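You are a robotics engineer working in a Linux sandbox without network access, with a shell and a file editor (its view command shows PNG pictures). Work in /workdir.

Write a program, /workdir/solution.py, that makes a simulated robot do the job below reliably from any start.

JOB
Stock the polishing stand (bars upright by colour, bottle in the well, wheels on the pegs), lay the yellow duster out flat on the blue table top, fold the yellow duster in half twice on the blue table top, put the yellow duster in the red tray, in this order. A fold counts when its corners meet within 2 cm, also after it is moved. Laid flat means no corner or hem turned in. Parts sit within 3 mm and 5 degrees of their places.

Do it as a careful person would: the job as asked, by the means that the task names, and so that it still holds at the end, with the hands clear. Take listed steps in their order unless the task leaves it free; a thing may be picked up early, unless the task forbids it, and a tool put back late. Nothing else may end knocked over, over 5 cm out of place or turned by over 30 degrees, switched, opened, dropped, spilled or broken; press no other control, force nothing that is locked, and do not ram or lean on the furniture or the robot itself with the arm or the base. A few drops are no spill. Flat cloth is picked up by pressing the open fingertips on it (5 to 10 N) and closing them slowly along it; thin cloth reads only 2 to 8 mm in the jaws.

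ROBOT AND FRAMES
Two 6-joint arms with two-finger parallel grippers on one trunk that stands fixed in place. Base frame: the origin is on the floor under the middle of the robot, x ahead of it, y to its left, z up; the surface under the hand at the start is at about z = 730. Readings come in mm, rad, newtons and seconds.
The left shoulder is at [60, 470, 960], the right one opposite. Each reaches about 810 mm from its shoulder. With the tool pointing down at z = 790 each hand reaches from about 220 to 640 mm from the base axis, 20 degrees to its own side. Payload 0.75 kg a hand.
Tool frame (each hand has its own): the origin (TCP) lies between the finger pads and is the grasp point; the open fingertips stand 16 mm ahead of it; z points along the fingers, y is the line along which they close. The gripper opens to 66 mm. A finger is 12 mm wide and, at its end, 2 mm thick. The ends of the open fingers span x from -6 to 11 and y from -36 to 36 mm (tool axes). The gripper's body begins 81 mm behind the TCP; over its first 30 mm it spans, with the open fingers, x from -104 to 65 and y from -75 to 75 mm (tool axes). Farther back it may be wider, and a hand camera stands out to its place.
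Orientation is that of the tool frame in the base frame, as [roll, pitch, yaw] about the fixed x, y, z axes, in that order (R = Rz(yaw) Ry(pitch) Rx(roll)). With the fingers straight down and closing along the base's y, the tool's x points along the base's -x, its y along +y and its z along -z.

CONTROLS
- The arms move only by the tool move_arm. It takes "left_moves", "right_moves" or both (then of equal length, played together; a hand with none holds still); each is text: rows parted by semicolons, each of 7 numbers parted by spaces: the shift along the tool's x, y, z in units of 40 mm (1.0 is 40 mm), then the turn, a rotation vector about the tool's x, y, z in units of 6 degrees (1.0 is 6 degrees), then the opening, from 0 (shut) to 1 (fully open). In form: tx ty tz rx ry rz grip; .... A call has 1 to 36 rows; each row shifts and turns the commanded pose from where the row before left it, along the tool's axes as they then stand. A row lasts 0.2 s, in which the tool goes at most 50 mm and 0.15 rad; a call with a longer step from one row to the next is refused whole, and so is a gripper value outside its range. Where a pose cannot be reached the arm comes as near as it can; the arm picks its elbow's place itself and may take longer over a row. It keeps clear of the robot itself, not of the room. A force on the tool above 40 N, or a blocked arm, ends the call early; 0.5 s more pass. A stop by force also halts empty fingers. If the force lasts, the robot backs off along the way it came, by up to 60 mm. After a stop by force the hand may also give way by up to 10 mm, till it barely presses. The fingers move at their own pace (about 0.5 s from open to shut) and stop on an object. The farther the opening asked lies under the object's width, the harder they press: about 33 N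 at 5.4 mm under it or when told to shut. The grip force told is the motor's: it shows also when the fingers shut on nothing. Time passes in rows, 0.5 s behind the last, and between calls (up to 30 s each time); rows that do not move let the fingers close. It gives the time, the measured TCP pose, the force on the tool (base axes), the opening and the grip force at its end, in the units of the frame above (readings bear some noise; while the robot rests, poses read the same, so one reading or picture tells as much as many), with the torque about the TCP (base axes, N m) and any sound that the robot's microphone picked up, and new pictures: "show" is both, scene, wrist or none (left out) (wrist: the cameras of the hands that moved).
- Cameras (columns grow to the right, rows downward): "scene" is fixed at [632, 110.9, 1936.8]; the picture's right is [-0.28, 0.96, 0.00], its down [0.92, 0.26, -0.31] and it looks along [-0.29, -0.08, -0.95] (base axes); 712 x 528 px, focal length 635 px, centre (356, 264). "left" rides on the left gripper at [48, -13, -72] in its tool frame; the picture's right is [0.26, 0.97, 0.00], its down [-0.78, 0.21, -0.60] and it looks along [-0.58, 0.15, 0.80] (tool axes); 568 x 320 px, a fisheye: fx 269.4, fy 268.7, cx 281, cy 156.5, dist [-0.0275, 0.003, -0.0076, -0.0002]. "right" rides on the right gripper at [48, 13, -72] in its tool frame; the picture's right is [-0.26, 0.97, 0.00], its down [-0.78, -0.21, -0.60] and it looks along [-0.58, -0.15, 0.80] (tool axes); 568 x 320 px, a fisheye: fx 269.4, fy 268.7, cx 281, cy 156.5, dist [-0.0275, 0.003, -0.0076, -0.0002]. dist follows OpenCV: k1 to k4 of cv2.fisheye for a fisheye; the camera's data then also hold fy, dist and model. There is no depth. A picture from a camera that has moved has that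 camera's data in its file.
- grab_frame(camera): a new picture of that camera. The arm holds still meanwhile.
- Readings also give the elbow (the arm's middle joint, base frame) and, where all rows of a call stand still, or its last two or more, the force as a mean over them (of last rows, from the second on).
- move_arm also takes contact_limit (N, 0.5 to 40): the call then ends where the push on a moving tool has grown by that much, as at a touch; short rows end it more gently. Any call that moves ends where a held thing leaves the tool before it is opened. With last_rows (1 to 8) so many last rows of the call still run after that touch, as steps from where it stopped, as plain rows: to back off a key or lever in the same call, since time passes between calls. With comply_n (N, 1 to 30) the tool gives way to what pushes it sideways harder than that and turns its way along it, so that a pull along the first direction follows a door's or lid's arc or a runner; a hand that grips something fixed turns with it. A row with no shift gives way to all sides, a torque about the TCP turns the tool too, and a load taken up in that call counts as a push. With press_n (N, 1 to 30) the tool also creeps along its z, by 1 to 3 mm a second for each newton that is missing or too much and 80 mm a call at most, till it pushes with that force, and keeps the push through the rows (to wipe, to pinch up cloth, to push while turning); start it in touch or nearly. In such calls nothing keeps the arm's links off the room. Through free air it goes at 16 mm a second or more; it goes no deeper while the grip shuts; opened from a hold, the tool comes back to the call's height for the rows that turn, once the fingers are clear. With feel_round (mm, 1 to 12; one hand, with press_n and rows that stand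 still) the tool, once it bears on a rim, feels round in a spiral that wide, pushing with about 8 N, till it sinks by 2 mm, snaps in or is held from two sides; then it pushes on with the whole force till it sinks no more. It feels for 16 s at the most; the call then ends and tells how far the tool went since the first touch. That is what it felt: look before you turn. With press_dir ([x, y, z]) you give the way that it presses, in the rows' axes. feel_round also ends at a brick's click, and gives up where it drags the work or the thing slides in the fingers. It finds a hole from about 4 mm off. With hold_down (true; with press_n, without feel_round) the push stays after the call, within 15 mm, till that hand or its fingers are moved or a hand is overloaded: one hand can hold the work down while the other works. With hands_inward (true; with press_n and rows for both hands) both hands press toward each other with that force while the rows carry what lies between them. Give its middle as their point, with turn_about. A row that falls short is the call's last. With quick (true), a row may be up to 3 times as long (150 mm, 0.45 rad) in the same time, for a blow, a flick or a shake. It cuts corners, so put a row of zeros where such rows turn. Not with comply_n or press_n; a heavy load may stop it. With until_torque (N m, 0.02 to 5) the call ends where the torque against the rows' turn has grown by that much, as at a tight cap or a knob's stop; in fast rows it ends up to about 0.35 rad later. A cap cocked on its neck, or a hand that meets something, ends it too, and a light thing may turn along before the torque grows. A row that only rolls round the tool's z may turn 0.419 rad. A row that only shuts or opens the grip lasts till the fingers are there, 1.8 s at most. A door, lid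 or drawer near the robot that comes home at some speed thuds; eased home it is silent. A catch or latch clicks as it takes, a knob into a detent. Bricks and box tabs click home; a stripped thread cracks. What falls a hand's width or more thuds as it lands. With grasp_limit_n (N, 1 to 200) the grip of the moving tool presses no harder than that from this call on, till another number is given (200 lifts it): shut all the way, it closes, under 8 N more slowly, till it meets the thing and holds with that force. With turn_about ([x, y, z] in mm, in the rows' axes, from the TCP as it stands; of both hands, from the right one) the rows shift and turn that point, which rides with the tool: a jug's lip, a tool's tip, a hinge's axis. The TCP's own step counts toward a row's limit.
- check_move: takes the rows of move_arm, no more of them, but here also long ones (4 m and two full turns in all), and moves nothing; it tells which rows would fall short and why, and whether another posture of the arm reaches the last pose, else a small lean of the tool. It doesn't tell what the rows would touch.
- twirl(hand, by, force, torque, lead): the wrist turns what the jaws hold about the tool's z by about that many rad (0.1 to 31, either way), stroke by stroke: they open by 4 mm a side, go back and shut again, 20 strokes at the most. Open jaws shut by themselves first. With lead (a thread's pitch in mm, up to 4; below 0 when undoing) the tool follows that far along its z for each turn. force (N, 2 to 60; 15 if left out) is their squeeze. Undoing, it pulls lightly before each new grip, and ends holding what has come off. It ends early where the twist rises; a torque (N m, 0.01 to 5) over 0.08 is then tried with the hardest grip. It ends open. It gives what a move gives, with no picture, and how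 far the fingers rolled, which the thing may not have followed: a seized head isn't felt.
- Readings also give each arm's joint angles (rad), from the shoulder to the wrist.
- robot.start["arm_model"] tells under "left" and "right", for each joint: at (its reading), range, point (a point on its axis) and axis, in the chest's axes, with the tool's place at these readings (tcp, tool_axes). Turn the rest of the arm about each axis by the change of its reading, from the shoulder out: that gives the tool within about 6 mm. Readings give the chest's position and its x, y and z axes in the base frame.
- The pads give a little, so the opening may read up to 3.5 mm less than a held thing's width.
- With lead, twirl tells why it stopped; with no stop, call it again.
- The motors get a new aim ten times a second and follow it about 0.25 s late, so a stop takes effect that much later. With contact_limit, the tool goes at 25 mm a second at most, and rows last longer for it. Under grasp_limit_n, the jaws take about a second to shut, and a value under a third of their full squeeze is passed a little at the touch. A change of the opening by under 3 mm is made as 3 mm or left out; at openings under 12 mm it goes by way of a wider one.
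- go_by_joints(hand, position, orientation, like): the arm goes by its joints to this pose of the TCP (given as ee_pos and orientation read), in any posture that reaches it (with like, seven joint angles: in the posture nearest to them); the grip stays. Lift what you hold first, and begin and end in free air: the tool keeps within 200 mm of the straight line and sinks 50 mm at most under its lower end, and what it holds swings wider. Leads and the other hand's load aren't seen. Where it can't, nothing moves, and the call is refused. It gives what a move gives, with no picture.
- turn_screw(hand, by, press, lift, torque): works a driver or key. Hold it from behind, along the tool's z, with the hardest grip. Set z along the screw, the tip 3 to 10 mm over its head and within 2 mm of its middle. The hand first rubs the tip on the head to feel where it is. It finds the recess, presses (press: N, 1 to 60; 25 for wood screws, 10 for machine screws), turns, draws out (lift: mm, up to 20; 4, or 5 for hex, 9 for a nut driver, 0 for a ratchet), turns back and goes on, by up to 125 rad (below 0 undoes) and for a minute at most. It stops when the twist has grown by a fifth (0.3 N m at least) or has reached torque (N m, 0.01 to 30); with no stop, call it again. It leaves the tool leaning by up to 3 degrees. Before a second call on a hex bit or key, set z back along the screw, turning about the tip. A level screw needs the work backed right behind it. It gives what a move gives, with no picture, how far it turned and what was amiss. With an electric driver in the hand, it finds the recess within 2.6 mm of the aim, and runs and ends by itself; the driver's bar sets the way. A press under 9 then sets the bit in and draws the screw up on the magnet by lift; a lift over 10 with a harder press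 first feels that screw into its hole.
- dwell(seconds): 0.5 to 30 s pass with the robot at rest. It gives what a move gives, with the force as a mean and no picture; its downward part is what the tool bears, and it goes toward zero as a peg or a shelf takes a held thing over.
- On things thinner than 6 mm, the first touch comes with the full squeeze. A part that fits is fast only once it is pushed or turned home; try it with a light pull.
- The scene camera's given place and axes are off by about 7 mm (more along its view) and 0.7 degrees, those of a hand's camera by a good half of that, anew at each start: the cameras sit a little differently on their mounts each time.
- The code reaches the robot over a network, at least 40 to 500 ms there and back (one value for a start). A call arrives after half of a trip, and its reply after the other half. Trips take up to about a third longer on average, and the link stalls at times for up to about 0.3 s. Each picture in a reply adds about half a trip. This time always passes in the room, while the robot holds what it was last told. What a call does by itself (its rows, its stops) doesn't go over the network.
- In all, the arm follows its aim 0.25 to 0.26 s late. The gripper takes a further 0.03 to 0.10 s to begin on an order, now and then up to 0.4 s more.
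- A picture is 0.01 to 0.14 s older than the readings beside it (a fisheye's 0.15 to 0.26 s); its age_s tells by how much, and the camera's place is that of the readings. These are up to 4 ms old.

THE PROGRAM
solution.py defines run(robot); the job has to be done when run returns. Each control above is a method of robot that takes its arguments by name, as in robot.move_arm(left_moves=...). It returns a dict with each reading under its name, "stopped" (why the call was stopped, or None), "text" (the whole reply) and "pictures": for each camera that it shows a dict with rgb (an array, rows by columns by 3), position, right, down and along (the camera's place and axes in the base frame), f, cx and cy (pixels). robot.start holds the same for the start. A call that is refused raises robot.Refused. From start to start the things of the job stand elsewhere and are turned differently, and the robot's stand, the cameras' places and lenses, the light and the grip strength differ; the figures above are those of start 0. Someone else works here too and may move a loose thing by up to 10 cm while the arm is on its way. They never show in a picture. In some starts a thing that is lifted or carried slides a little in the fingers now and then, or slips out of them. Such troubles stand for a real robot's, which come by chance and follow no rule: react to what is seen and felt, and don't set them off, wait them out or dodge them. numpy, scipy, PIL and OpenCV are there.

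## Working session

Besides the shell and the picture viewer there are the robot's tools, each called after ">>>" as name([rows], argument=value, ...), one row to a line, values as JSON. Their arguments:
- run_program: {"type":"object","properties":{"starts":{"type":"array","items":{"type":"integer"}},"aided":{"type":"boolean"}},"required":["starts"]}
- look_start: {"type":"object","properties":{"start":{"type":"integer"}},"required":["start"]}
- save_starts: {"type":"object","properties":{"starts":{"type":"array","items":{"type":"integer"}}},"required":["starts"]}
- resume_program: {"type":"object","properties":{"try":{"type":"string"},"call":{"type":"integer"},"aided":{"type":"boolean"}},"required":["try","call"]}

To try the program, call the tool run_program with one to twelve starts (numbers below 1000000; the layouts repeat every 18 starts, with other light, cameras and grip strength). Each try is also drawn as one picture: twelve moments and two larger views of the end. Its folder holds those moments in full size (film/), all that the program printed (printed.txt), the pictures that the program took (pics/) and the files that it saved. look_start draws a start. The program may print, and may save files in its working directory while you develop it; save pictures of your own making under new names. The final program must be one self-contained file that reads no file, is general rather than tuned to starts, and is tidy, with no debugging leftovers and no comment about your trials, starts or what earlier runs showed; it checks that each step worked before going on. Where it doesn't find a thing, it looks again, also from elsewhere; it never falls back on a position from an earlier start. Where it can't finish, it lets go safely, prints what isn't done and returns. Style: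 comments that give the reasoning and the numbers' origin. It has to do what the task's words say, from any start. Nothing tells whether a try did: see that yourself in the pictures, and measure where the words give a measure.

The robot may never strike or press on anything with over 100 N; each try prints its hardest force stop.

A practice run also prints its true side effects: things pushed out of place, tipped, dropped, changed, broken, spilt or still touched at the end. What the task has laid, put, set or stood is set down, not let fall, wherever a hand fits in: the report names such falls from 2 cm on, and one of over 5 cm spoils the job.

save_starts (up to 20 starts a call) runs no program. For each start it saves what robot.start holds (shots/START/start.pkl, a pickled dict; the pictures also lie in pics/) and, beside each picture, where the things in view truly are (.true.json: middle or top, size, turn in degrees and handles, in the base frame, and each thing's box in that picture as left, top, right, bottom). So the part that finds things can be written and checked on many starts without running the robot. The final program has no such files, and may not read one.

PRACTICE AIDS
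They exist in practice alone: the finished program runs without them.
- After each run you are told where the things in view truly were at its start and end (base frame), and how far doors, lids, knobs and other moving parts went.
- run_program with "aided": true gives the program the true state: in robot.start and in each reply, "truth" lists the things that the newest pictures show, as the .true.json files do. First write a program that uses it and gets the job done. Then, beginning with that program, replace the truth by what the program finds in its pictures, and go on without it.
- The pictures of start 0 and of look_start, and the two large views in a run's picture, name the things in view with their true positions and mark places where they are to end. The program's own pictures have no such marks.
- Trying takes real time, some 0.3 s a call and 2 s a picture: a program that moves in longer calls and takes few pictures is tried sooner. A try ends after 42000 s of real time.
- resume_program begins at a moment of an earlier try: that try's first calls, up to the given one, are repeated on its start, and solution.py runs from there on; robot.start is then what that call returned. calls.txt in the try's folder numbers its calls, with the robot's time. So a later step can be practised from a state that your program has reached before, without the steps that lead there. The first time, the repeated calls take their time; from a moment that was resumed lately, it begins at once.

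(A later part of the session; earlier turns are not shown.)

View /workdir/v/a.png

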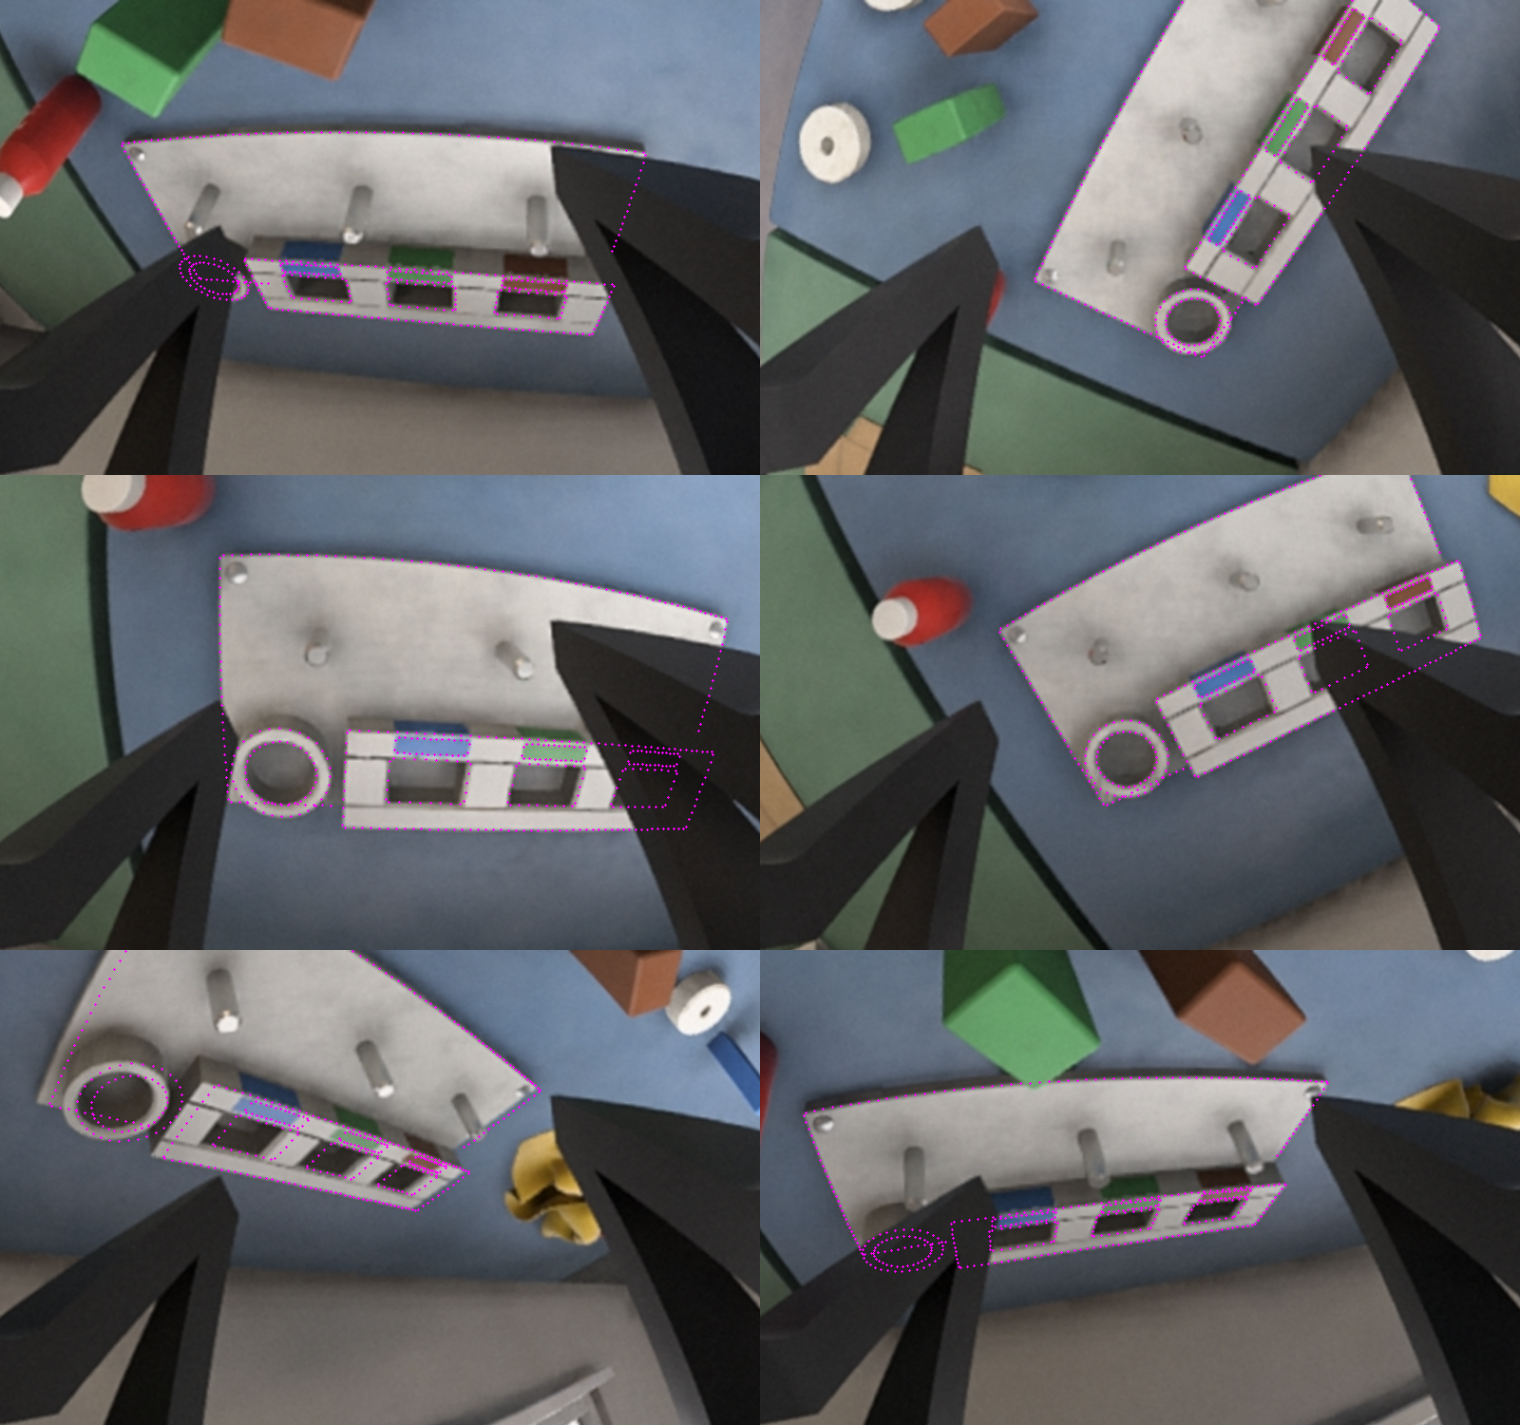

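```bash
cd /workdir/dev; sed -i 's/^PAR=dict.*/PAR=dict(W=124,rx0=73.3,rx1=124.5,ry0=59.5,ry1=260.5,h=19,tx0=75.9,tx1=83.4,ty=158,tp=60,tw=17,px0=86.2,px1=110,pw=18.8,wx=97,wy=30,wh=18,ri=16.7,ro=23,py=158)/; s/np.sqrt(rgb.astype(np.float32))/rgb.astype(np.float32)\/22/; s/for it in range(3)/for it in range(5)/' sfit.py; python3 sfit.py | tail -2; cat > emod.py <<'E'
from sfit import *
from kin0 import Kin
st,log=pickle.load(open('../runs/004_start0/log.pkl','rb'))
PAR,cams,ok=pickle.load(open('sfit.pkl','rb'))
k=Kin(st['arm_model']['right'],np.array([0,0,960.]))
D=[]
for r,c in zip(log,cams):
    c0=Cam(r['pictures']['right']);q=np.array(r['right_joint angles']);p=np.array(r['right_ee_pos']);R=Rot.from_euler('xyz',r['right_orientation']).as_matrix()
    q=k.ik(p,R,q);D.append((q,p,R,R.T@(c0.p-p),R.T@c0.R,c,np.array(r['right_contact_force'])))
print(np.mean([d[3] for d in D],0),np.std([d[3] for d in D],0))
def grav(q):
    # lever arms of three masses about each joint
    p,R,J=k.fk(q);ax=J[3:].T;out=[]
    w=p-130*R[:,2]
    t=[]
    for i in range(6):
        t.append((J[:3,i]+np.cross(J[3:,i],w-p))[2]/200)
    return np.array(t)
G=np.array([grav(d[0]) for d in D])
def pred(x,i,mode):
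    q,p,R,tc,Rc,c,F=D[i];dq=x[9:15].copy()
    if mode>0: dq=dq+x[15:21]*G[i]
    if mode>1: dq=dq+x[21:27]*np.tanh(G[i]/.02)
    qq=q.copy();qq[k.J]+=dq;p1,R1,_=k.fk(qq);R1=Rot.from_matrix(R1).as_matrix()
    pc=p1+R1@(tc+x[3:6]);RC=R1@Rot.from_rotvec(x[6:9]).as_matrix()@Rc
    S=Rot.from_rotvec([0,0,x[27]]).as_matrix();return pc,RC,S@c.p+x[:3],S@c.R
for mode in (0,1,2):
    def res(x):
        r=[]
        for i in range(len(D)):
            pc,RC,pt,RT=pred(x,i,mode);r+=[pc-pt,Rot.from_matrix(RC@RT.T).as_rotvec()*200]
        return np.r_[np.concatenate(r),x[3:6]/4,x[6:9]/.007,x[9:27]/.08,(x[2]-736)*.5]
    x0=np.zeros(28);x0[:3]=[445,-365,736]
    s=least_squares(res,x0,loss='soft_l1');x=s.x;r=s.fun[:6*len(D)].reshape(-1,6)
    print(mode,'A',x[:3],np.degrees(x[27]),'mount',x[3:6],np.degrees(x[6:9]),'\n off',np.degrees(x[9:15]),'flex',np.degrees(x[15:21]),'play',np.degrees(x[21:27]),'\n med',np.median(abs(r),0),'max',abs(r).max(0))
# per picture joint residual
for i in range(len(D)):
    pc,RC,pt,RT=pred(x,i,0);q,p,R,tc,Rc,c,F=D[i]
    R1=RT@Rc.T@Rot.from_rotvec(-x[6:9]).as_matrix();p1=pt-R1@(tc+x[3:6])
    print(q[k.J],G[i][1:5],np.degrees(k.ik(p1,R1,q)-q)[k.J],(p1-p).round(1))
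E
python3 emod.py
```

```text
{'W': 123.82, 'rx0': 73.28, 'rx1': 124.28, 'ry0': 59.53, 'ry1': 260.51, 'h': 18.55, 'tx0': 75.73, 'tx1': 83.36, 'ty': 158.02, 'tp': 60.2, 'tw': 16.98, 'px0': 86.02, 'px1': 109.37, 'pw': 19.18, 'wx': 96.81, 'wy': 29.86, 'wh': 17.85, 'ri': 16.73, 'ro': 22.91, 'py': 158.32} 0.15044928028340712
{'W': 123.86, 'rx0': 73.25, 'rx1': 124.27, 'ry0': 59.55, 'ry1': 260.51, 'h': 18.6, 'tx0': 75.7, 'tx1': 83.34, 'ty': 158.03, 'tp': 60.21, 'tw': 16.98, 'px0': 86.0, 'px1': 109.38, 'pw': 19.21, 'wx': 96.81, 'wy': 29.87, 'wh': 17.86, 'ri': 16.74, 'ro': 22.92, 'py': 158.34} 0.14914309163171674
[ 48.63  12.44 -71.89] [0.38 0.24 0.2 ]
0 A [ 473.65 -497.03  738.33] -19.427778857607247 mount [-3.73  0.2  -0.63] [0.17 0.12 0.  ] 
 off [-19.71   0.31  -0.54   1.19   1.86   1.31] flex [0. 0. 0. 0. 0. 0.] play [0. 0. 0. 0. 0. 0.] 
 med [0.2  0.41 0.24 0.35 0.42 0.43] max [ 1.01 23.94  1.17  7.7   1.19  6.4 ]
1 A [ 473.34 -498.62  737.78] -19.65310466030228 mount [-3.74  0.19  0.06] [0.18 0.12 0.  ] 
 off [-19.94   0.22  -0.26   1.21   1.86   1.31] flex [-0.   -0.02  0.18 -1.63 -0.46  0.01] play [0. 0. 0. 0. 0. 0.] 
 med [0.22 0.38 0.28 0.39 0.38 0.42] max [ 0.89 23.98  1.24  8.31  1.15  5.96]
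2 A [ 473.17 -500.45  737.8 ] -19.90801777396068 mount [-3.8   0.19 -0.01] [0.18 0.1  0.  ] 
 off [-20.19   0.12  -0.18   1.22   1.86   1.31] flex [ 0.   -0.01  0.08 -2.62 -1.64  0.  ] play [ 0.   -0.12  0.18  0.07  0.1   0.22] 
 med [0.25 0.38 0.31 0.37 0.35 0.46] max [ 0.94 23.94  1.25  8.37  1.04  5.74]
[ 0.88  0.38  1.8  -0.49  0.91  0.93] [-2.1  -1.28 -0.11 -0.  ] [-20.24   0.27  -0.52   1.48   2.04   1.09] [  74.1 -134.5   -1.1]
[0.48 0.44 1.34 0.11 1.33 1.24] [-2.39 -1.47  0.04 -0.01] [-20.1    0.17  -0.35   1.01   1.65   1.37] [  53.5 -154.8    0.7]
[ 0.35  0.5   1.47  0.1   1.26 -0.07] [-2.33 -1.36  0.03  0.03] [-20.11   0.35  -0.77   1.19   2.17   1.54] [  30.6 -151.6    1.8]
[0.33 0.5  1.28 0.17 1.47 0.48] [-2.41 -1.43  0.06  0.04] [-20.12   0.22  -0.34   1.26   1.54   1.2 ] [  32.3 -155.8    1.2]
[ 0.08  0.29  2.    0.83  0.83 -1.53] [-1.91 -1.19  0.14  0.05] [-24.29   2.25  -3.     0.96   7.23  -2.11] [  22.6 -161.1    3.7]
[ 0.51  0.08  2.37  0.75  0.16 -0.69] [-1.55 -1.14  0.02 -0.12] [-20.17   0.23  -0.46   0.6    1.85   2.34] [  49.4 -119.    -1.1]
[ 0.59  0.06  2.22 -0.24  0.49  0.01] [-1.65 -1.26 -0.03 -0.12] [-20.08   0.26  -0.37   1.1    1.89   1.74] [  42.1 -124.3   -2.3]
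[ 0.29  0.28  1.84  0.27  0.96 -0.55] [-2.01 -1.31  0.07 -0.02] [-20.11   0.08  -0.23   0.92   1.59   1.59] [  27.9 -138.     1. ]
[0.47 0.5  1.58 0.28 0.98 0.81] [-2.33 -1.34  0.07 -0.02] [-20.22   0.24  -0.48   1.21   1.77   1.1 ] [  59.9 -152.1    1. ]
[0.37 0.21 1.86 0.21 0.91 0.39] [-1.98 -1.38  0.05 -0.05] [-20.09   0.13  -0.23   1.19   1.41   1.37] [  35.9 -137.2    0.2]
[ 0.45  0.29  1.67 -0.06  1.1  -0.31] [-2.13 -1.41 -0.02 -0.03] [-20.21   0.24  -0.53   1.3    1.99   1.38] [  33.6 -145.     0.2]
[0.46 0.44 1.56 0.14 1.08 1.15] [-2.29 -1.39  0.04 -0.02] [-20.22   0.25  -0.46   1.25   1.78   1.1 ] [  49.2 -151.3    0.5]
[ 0.52  0.17  2.17 -0.28  0.46  0.59] [-1.74 -1.2  -0.03 -0.11] [-20.21   0.33  -0.54   1.05   1.98   1.53] [  34.6 -133.5   -2. ]
[0.36 0.32 1.73 0.3  0.91 1.25] [-2.16 -1.4   0.07 -0.05] [-20.33   0.25  -0.52   1.32   1.87   0.77] [  41.6 -151.1    0.8]
[0.45 0.44 1.48 0.02 1.18 1.09] [-2.33 -1.42  0.01 -0.01] [-20.32   0.1   -0.17   1.51   1.57   1.06] [  40.9 -155.4    0.1]
[ 0.69  0.73  1.02 -0.24  1.59  1.4 ] [-2.63 -1.41 -0.08  0.07] [-20.15   0.09  -0.09   1.47   1.49   1.18] [  65.  -157.6   -0.4]
[ 0.54  0.52  1.4  -0.02  1.31 -0.22] [-2.38 -1.38 -0.    0.03] [-20.1    0.47  -0.76   0.93   2.03   1.65] [  53.5 -149.6    0.4]
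[0.53 0.28 1.75 0.1  1.   0.55] [-2.08 -1.38  0.03 -0.04] [-20.19   0.2   -0.46   0.98   1.79   1.25] [  53.  -137.5    0.5]
[0.45 0.6  1.43 0.24 1.16 0.15] [-2.43 -1.33  0.07  0.02] [-20.17   0.1   -0.3    1.09   1.72   1.44] [  56.1 -154.5    1.7]
[ 0.61  0.77  0.91 -0.09  1.66 -0.42] [-2.68 -1.42 -0.03  0.07] [-20.2    0.35  -0.63   1.23   1.98   1.26] [  64.1 -161.9    0.9]
[ 0.5   0.78  1.06 -0.11  1.54 -0.1 ] [-2.63 -1.37 -0.04  0.08] [-20.25   0.23  -0.63   1.21   1.94   1.2 ] [  42.6 -164.8    1.9]
[ 0.29  0.82  0.72  0.22  1.89 -0.07] [-2.7  -1.4   0.07  0.1 ] [-20.18   0.29  -0.58   1.14   1.87   1.36] [  30.5 -170.2    2.7]
[ 0.55  0.47  1.66 -0.24  1.05  0.11] [-2.2  -1.26 -0.06  0.02] [-20.2    0.46  -0.84   1.48   2.21   1.35] [  37.7 -145.8   -0.3]
[ 0.69  0.78  0.85 -0.13  1.68  0.84] [-2.7  -1.44 -0.04  0.06] [-20.18   0.28  -0.27   1.11   1.71   1.2 ] [  75.5 -160.8   -0.6]
[ 0.75  0.12  2.3  -0.78  0.29  1.26] [-1.64 -1.16 -0.05 -0.08] [-20.42   0.34  -0.66   2.05   2.13   0.6 ] [  61.9 -128.5   -1.6]
[ 0.55  0.26  1.94 -0.06  0.66 -0.42] [-1.98 -1.31 -0.01 -0.1 ] [-20.09   0.12  -0.19   0.81   1.67   1.72] [  48.3 -141.1   -1.5]
[0.56 0.85 0.88 0.12 1.57 1.32] [-2.75 -1.42  0.04  0.06] [-20.04   0.27  -0.5    0.82   1.74   1.26] [  71.5 -165.6    1.2]
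[ 0.49  0.33  1.71 -0.15  1.08 -0.04] [-2.11 -1.34 -0.04 -0.  ] [-20.18   0.31  -0.57   1.17   2.     1.45] [  32.3 -141.8   -0. ]
[ 0.73  0.5   1.3  -0.19  1.48  0.45] [-2.4  -1.42 -0.06  0.05] [-20.11   0.47  -0.56   1.1    1.9    1.34] [  69.  -142.    -0.8]
[ 0.09  0.18  2.11  0.6   0.66 -1.26] [-1.78 -1.22  0.09 -0.03] [-20.14   0.1   -0.29   0.86   1.6    1.6 ] [  10.7 -133.6    1.1]
```

```bash
cd /workdir/dev; cat > rect.py <<'E'
from sfit import *
PAR,cams,ok=pickle.load(open('sfit.pkl','rb'))
def rect(c,x0,x1,y0,y1,z,s):
    X,Y=np.meshgrid(np.arange(x0,x1,1/s),np.arange(y0,y1,1/s),indexing='ij');u=c.proj(np.dstack([X,Y,0*X+z])).astype(np.float32)
    im=cv2.remap(c.rgb,u[...,0],u[...,1],cv2.INTER_CUBIC)
    for x in range(x0,x1,10):
        cv2.putText(im,str(x),(0,int((x-x0)*s)+4),0,.4,(255,0,255),1)
        for y in range(y0,y1,10): cv2.circle(im,(int((y-y0)*s),int((x-x0)*s)),1,(255,0,255),-1)
    for y in range(y0,y1,10): cv2.putText(im,str(y),(int((y-y0)*s)-8,10),0,.4,(255,0,255),1)
    return im
o=np.argsort([-c.p[0] for c in cams])[:8]
for i in o: print(i,cams[i].p)
ims=[rect(cams[i],60,130,0,190,18.5,8) for i in o[:3]]
cv2.imwrite('../v/a.png',np.vstack(ims)[:,:,::-1])
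E
python3 rect.py
```

```text
21 [ 49.73  56.97 289.15]
26 [ 27.7  226.23 208.14]
20 [ 13.77 104.78 205.17]
3 [  3.4   81.13 281.23]
19 [  0.74 148.11 248.01]
1 [ -4.42 162.55 282.02]
13 [ -4.96 112.28 240.9 ]
14 [ -6.45 129.77 240.39]
```

View /workdir/v/a.png

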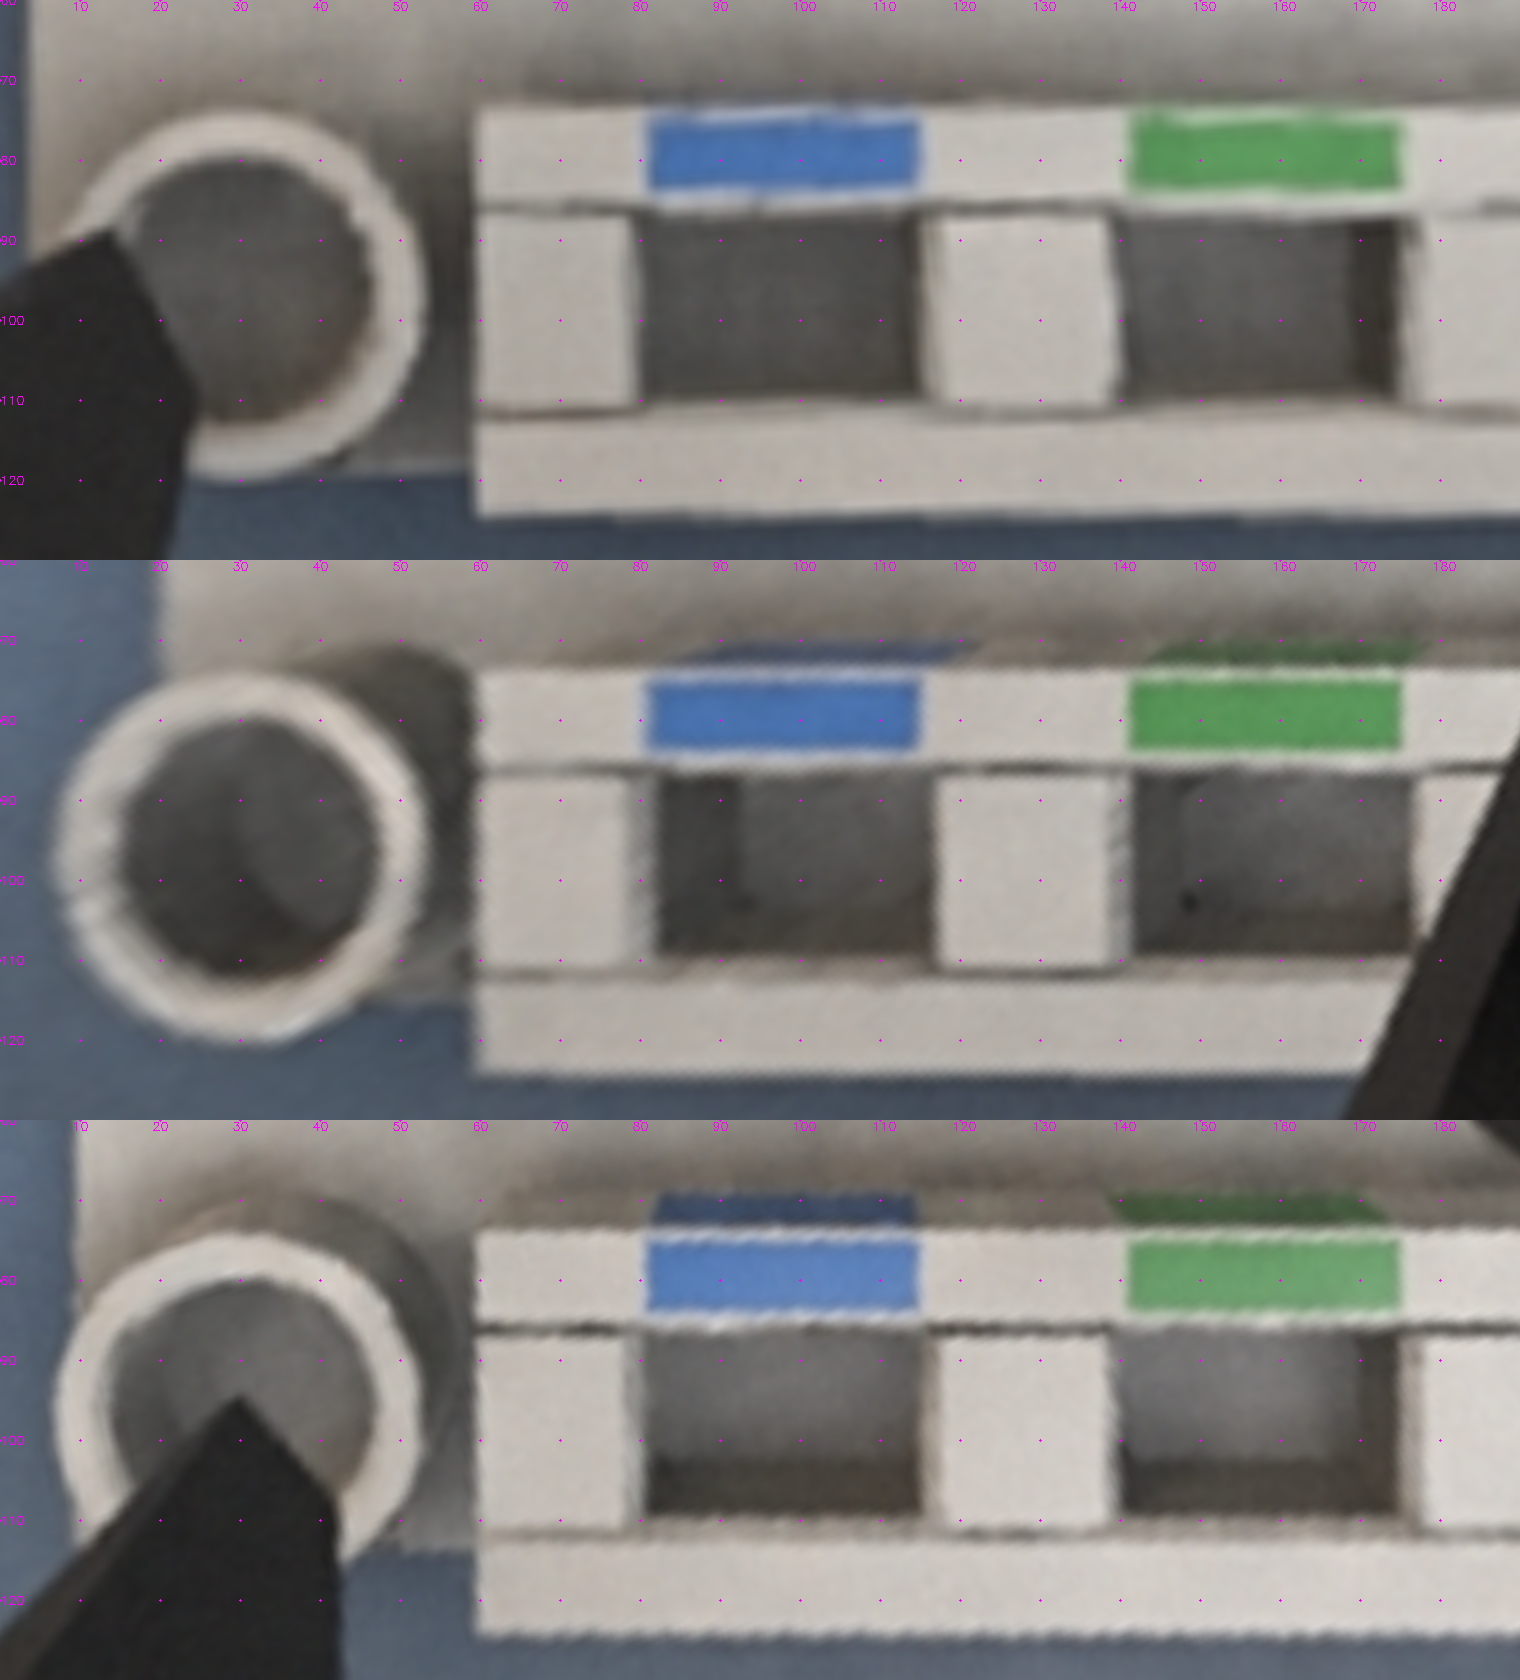

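```bash
cd /workdir/dev; cat > rect2.py <<'E'
from sfit import *
PAR,cams,ok=pickle.load(open('sfit.pkl','rb'))
def rect(c,o,a,b,ar,br,s,g=5):
    A,B=np.meshgrid(np.arange(*ar,1/s),np.arange(*br,1/s),indexing='ij');u=c.proj(np.array(o)+A[...,None]*a+B[...,None]*b).astype(np.float32)
    im=cv2.remap(c.rgb,u[...,0],u[...,1],cv2.INTER_CUBIC)
    for x in range(*ar,g):
        cv2.putText(im,str(x),(0,int((x-ar[0])*s)+4),0,.35,(255,0,255),1)
        for y in range(*br,g): cv2.circle(im,(int((y-br[0])*s),int((x-ar[0])*s)),1,(255,0,255),-1)
    return im
if __name__=='__main__':
  rows=[]
  for py in (45,130,215):
    row=[]
    for i in (0,4,5,12,24,29):
        c=cams[i];d=np.array([37,py,0])-c.p;d[2]=0;d/=np.linalg.norm(d)
        row.append(rect(c,[37,py,0],np.array([0,0,-1.]),np.array([d[1],-d[0],0]),(-45,10),(-15,15),7))
        if py==130: print(i,c.p,d)
    rows.append(np.hstack(row))
  rows.append(np.hstack([rect(cams[i],[0,130,0],np.array([0,0,-1.]),np.array([0,1.,0]),(-5,15),(-15,15),7) for i in (0,4,5,12,24,29)]))
  cv2.imwrite('../v/a.png',np.vstack(rows)[:,:,::-1])
E
python3 rect2.py
```

```text
0 [-135.37  186.63  175.39] [ 0.95 -0.31  0.  ]
4 [-38.   -56.63 168.95] [0.37 0.93 0.  ]
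5 [-150.21   65.36  157.08] [0.95 0.33 0.  ]
12 [-115.12   62.3   163.63] [0.91 0.41 0.  ]
24 [-158.17  114.92  157.13] [1.   0.08 0.  ]
29 [-71.27 -56.56 177.4 ] [0.5  0.86 0.  ]
```

View /workdir/v/a.png

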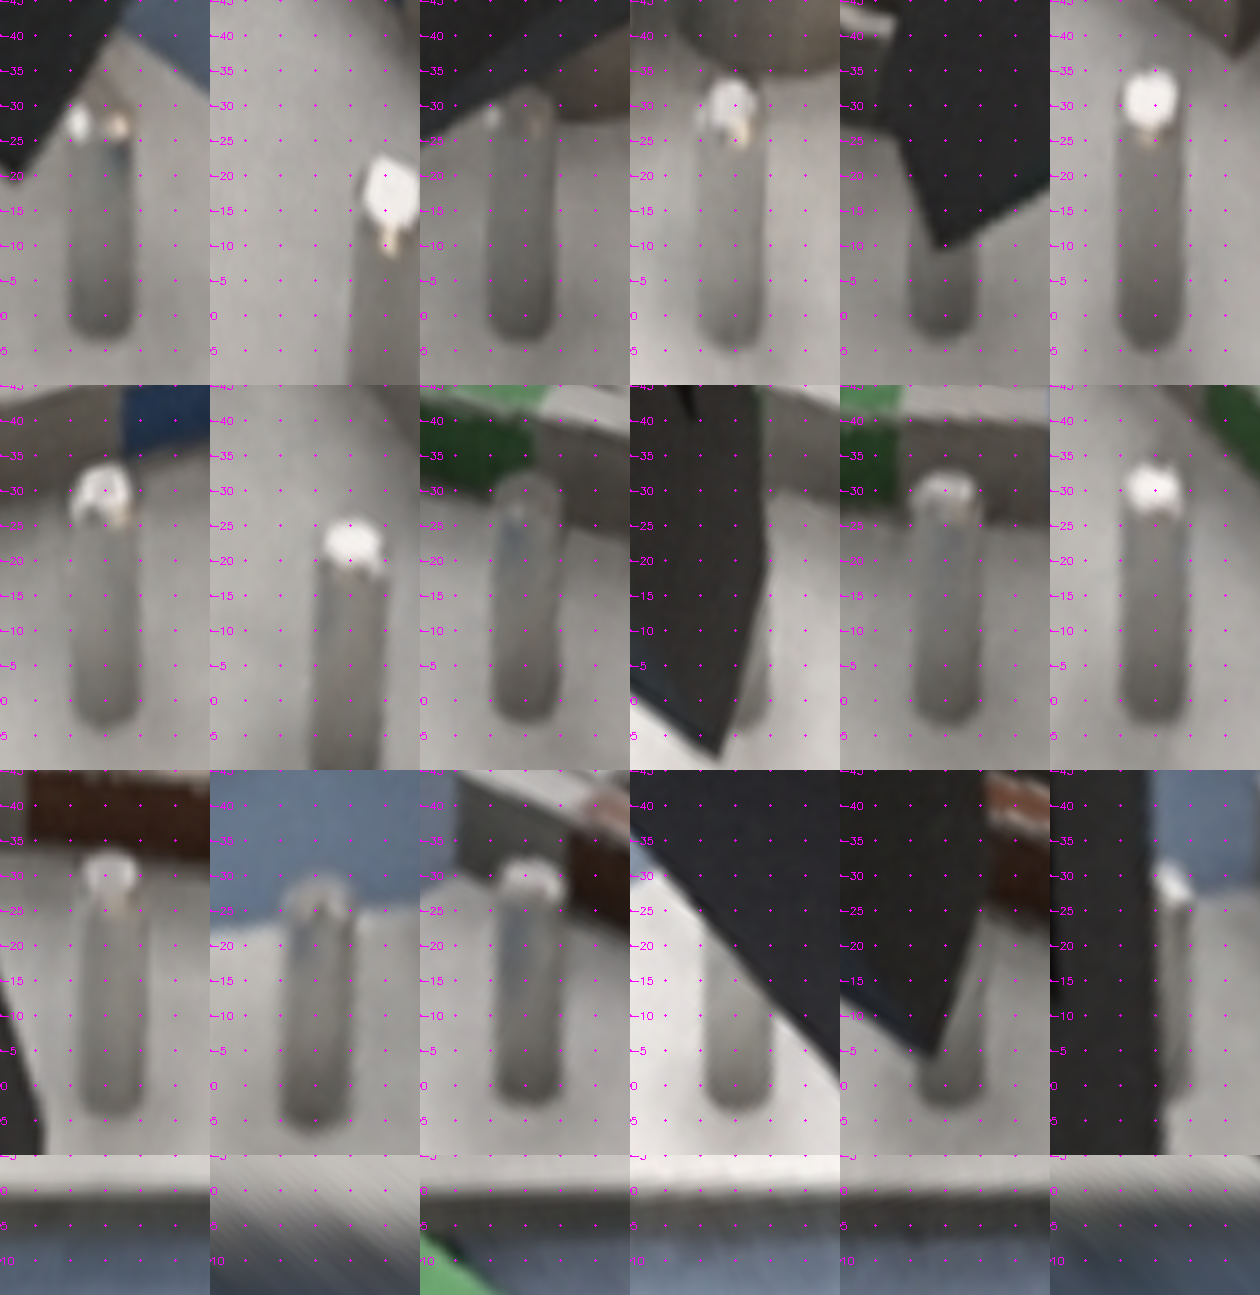

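```bash
cd /workdir
cd dev; cat > tri.py <<'E'
from cam0 import *
import pickle
np.set_printoptions(suppress=True,precision=0)
C={i:Cam(pickle.load(open(f'../shots/{i}/start.pkl','rb'))['pictures']['scene']) for i in range(18)}
def tri(o):
    A=np.zeros((3,3));b=np.zeros(3)
    for i,u in o.items():
        d=C[i].ray(u);M=np.eye(3)-np.outer(d,d);A+=M;b+=M@C[i].p
    P=np.linalg.solve(A,b);return P,[C[i].proj(P)-u for i,u in o.items()]
print('platform front right',tri({0:(66,130),5:(1101-712,1118-1056),9:(880-712,857-528),10:(340,1098-1056),6:(497,33),7:(722-712,165)}))
print('back right',tri({5:(1247-712,1118-1056),9:(806-712,742-528),6:(654,100),10:(491,1084-1056)}))
# sill edge: same table x (442): starts 5,10,13,15,1,6
for z in (730,850,900,950,1000,1050):
    print(z,C[5].onz((909-712,1300-1056),z)[0].round(),C[10].onz((163,1300-1056),z)[0].round(),C[1].onz((870-712,315),z)[0].round(),C[16].onz((400,1477-1056),z)[0].round(),C[15].onz((884-712,800-528),z)[0].round(),
      '| plat',C[2].onz((300,866-528),z)[0].round(),C[7].onz((1000-712,224),z)[0].round(),C[0].onz((300,193),z)[0].round(),C[5].onz((1104-712,1400-1056),z)[0].round())
E
python3 tri.py; cd ..; ls runs/004_start0/pics | head -14 | tr '\n' ' '; python3 mont.py 2 1.3 $(ls runs/004_start0/pics/*right.png | sed -n '2,4p') runs/004_start0/film/$(ls runs/004_start0/film | tail -1)
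```

```text
platform front right (array([ 181., -579.,  871.]), [array([ 6., -7.]), array([ 1., -1.]), array([10., 15.]), array([ 5., -4.]), array([ 3., -3.]), array([ 7., -1.])])
back right (array([-235., -586.,  850.]), [array([3., 2.]), array([3., 4.]), array([ 3., -2.]), array([-0., -1.])])
730 725.0 745.0 678.0 710.0 746.0 | plat 151.0 151.0 143.0 174.0
850 681.0 697.0 665.0 699.0 716.0 | plat 134.0 189.0 192.0 184.0
900 662.0 676.0 659.0 695.0 704.0 | plat 127.0 204.0 212.0 188.0
950 643.0 656.0 654.0 690.0 691.0 | plat 120.0 220.0 233.0 192.0
1000 625.0 635.0 649.0 686.0 678.0 | plat 113.0 235.0 253.0 196.0
1050 606.0 615.0 643.0 681.0 666.0 | plat 106.0 250.0 273.0 200.0
000_left.json 000_left.png 000_right.json 000_right.png 000_scene.json 000_scene.png 129_right.json 129_right.png 130_right.json 130_right.png 131_right.json 131_right.png 134_right.json 134_right.png 
```

View /workdir/v/a.png

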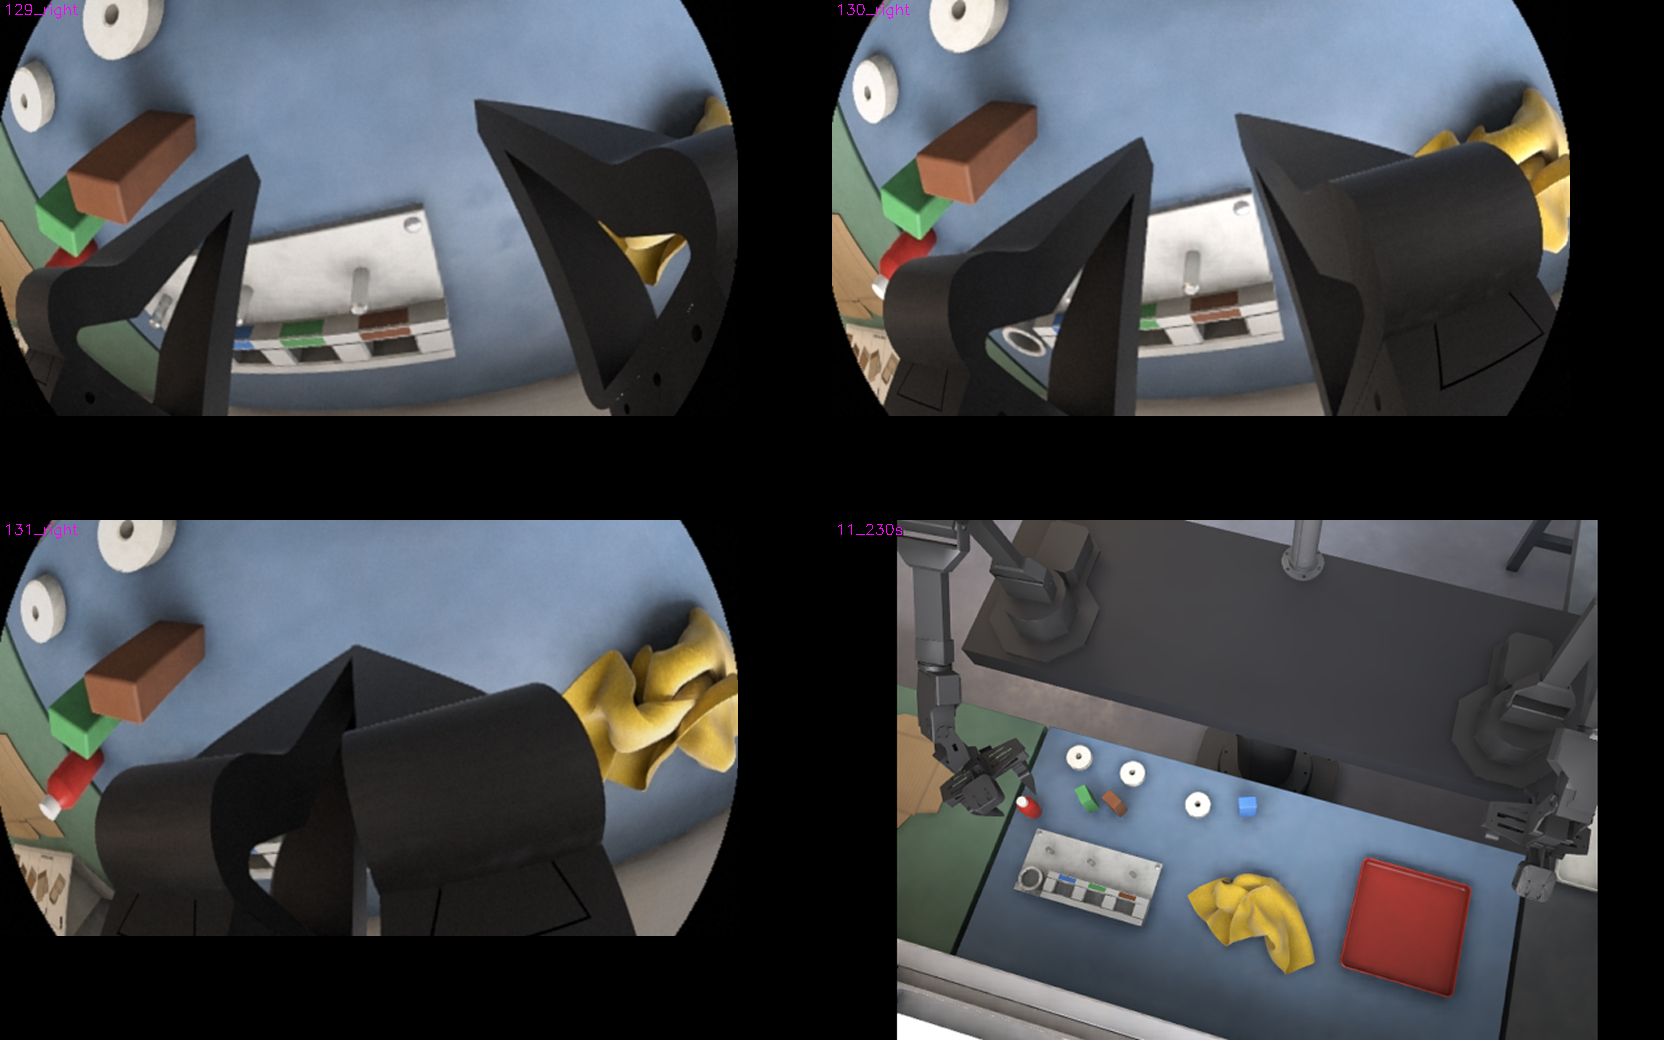

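```bash
cd /workdir/dev; cat > fing.py <<'E'
from sfit import *
import sys
def toolcam(r,h):
    c=Cam(r['pictures'][h]);p=np.array(r[h+'_ee_pos']);R=Rot.from_euler('xyz',r[h+'_orientation']).as_matrix()
    c.p=R.T@(c.p-p);c.R=R.T@c.R;return c
S=[pickle.load(open(f'../shots/{i}/start.pkl','rb')) for i in range(18)]
out=[]
for h in ('right','left'):
    cs=[toolcam(s,h) for s in S];print(h,np.mean([c.p for c in cs],0),np.std([c.p for c in cs],0));print(np.round(np.mean([c.R for c in cs],0),4).tolist(),np.std([c.R for c in cs],0).max())
    row=[]
    for sg in(-1,1):
        X,Y=np.meshgrid(np.arange(25,-25,-1/7),np.arange(10,60,1/7)*sg,indexing='ij');P=np.dstack([X,Y,0*X+16])
        m=np.mean([cv2.remap(c.rgb,*c.proj(P).astype(np.float32).transpose(2,0,1),cv2.INTER_LINEAR).astype(float).max(2)>70 for c in cs],0)
        im=np.dstack([(m*255).astype(np.uint8)]*3);im[(m>.42)&(m<.58)]=(255,0,0)
        for x in range(-20,25,5):
            cv2.putText(im,str(x),(0,(25-x)*7+4),0,.35,(0,160,255),1)
            for y in range(10,60,5):cv2.circle(im,((y-10)*7,(25-x)*7),1,(0,160,255),-1)
        for y in range(15,60,5):cv2.putText(im,str(y),((y-10)*7-6,10),0,.35,(0,160,255),1)
        row.append(im)
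    out.append(np.hstack(row))
cv2.imwrite('../v/a.png',np.hstack(out)[:,:,::-1])
c=toolcam(S[0],'right')
for u in ((248,155),(261,180),(475,100),(478,131)): print(c.onz(np.array(u)/1.3,16))
for u in ((1143-832,137),(1153-832,165),(1236-832,114),(1240-832,140),(355,645-520)): print(c.onz(np.array(u)/1.3,16))
E
python3 fing.py
```

```text
right [ 48.22  12.69 -71.57] [0.56 0.51 0.82]
[[-0.2557, -0.7758, -0.5769], [0.9667, -0.2054, -0.1524], [-0.0003, -0.5966, 0.8025]] 0.0008879288787916826
left [ 48.29 -12.76 -72.07] [0.72 0.59 0.17]
[[0.2563, -0.7757, -0.5767], [0.9666, 0.2055, 0.1531], [-0.0002, -0.5967, 0.8025]] 0.0013300729077687517
[ 11.72 -32.86  16.  ]
[  2.44 -32.57  16.  ]
[11.74 33.77 16.  ]
[ 2.12 33.54 16.  ]
[ 11.77 -12.64  16.  ]
[  2.35 -12.82  16.  ]
[11.86 13.79 16.  ]
[ 3.85 13.26 16.  ]
[11.98  0.17 16.  ]
```

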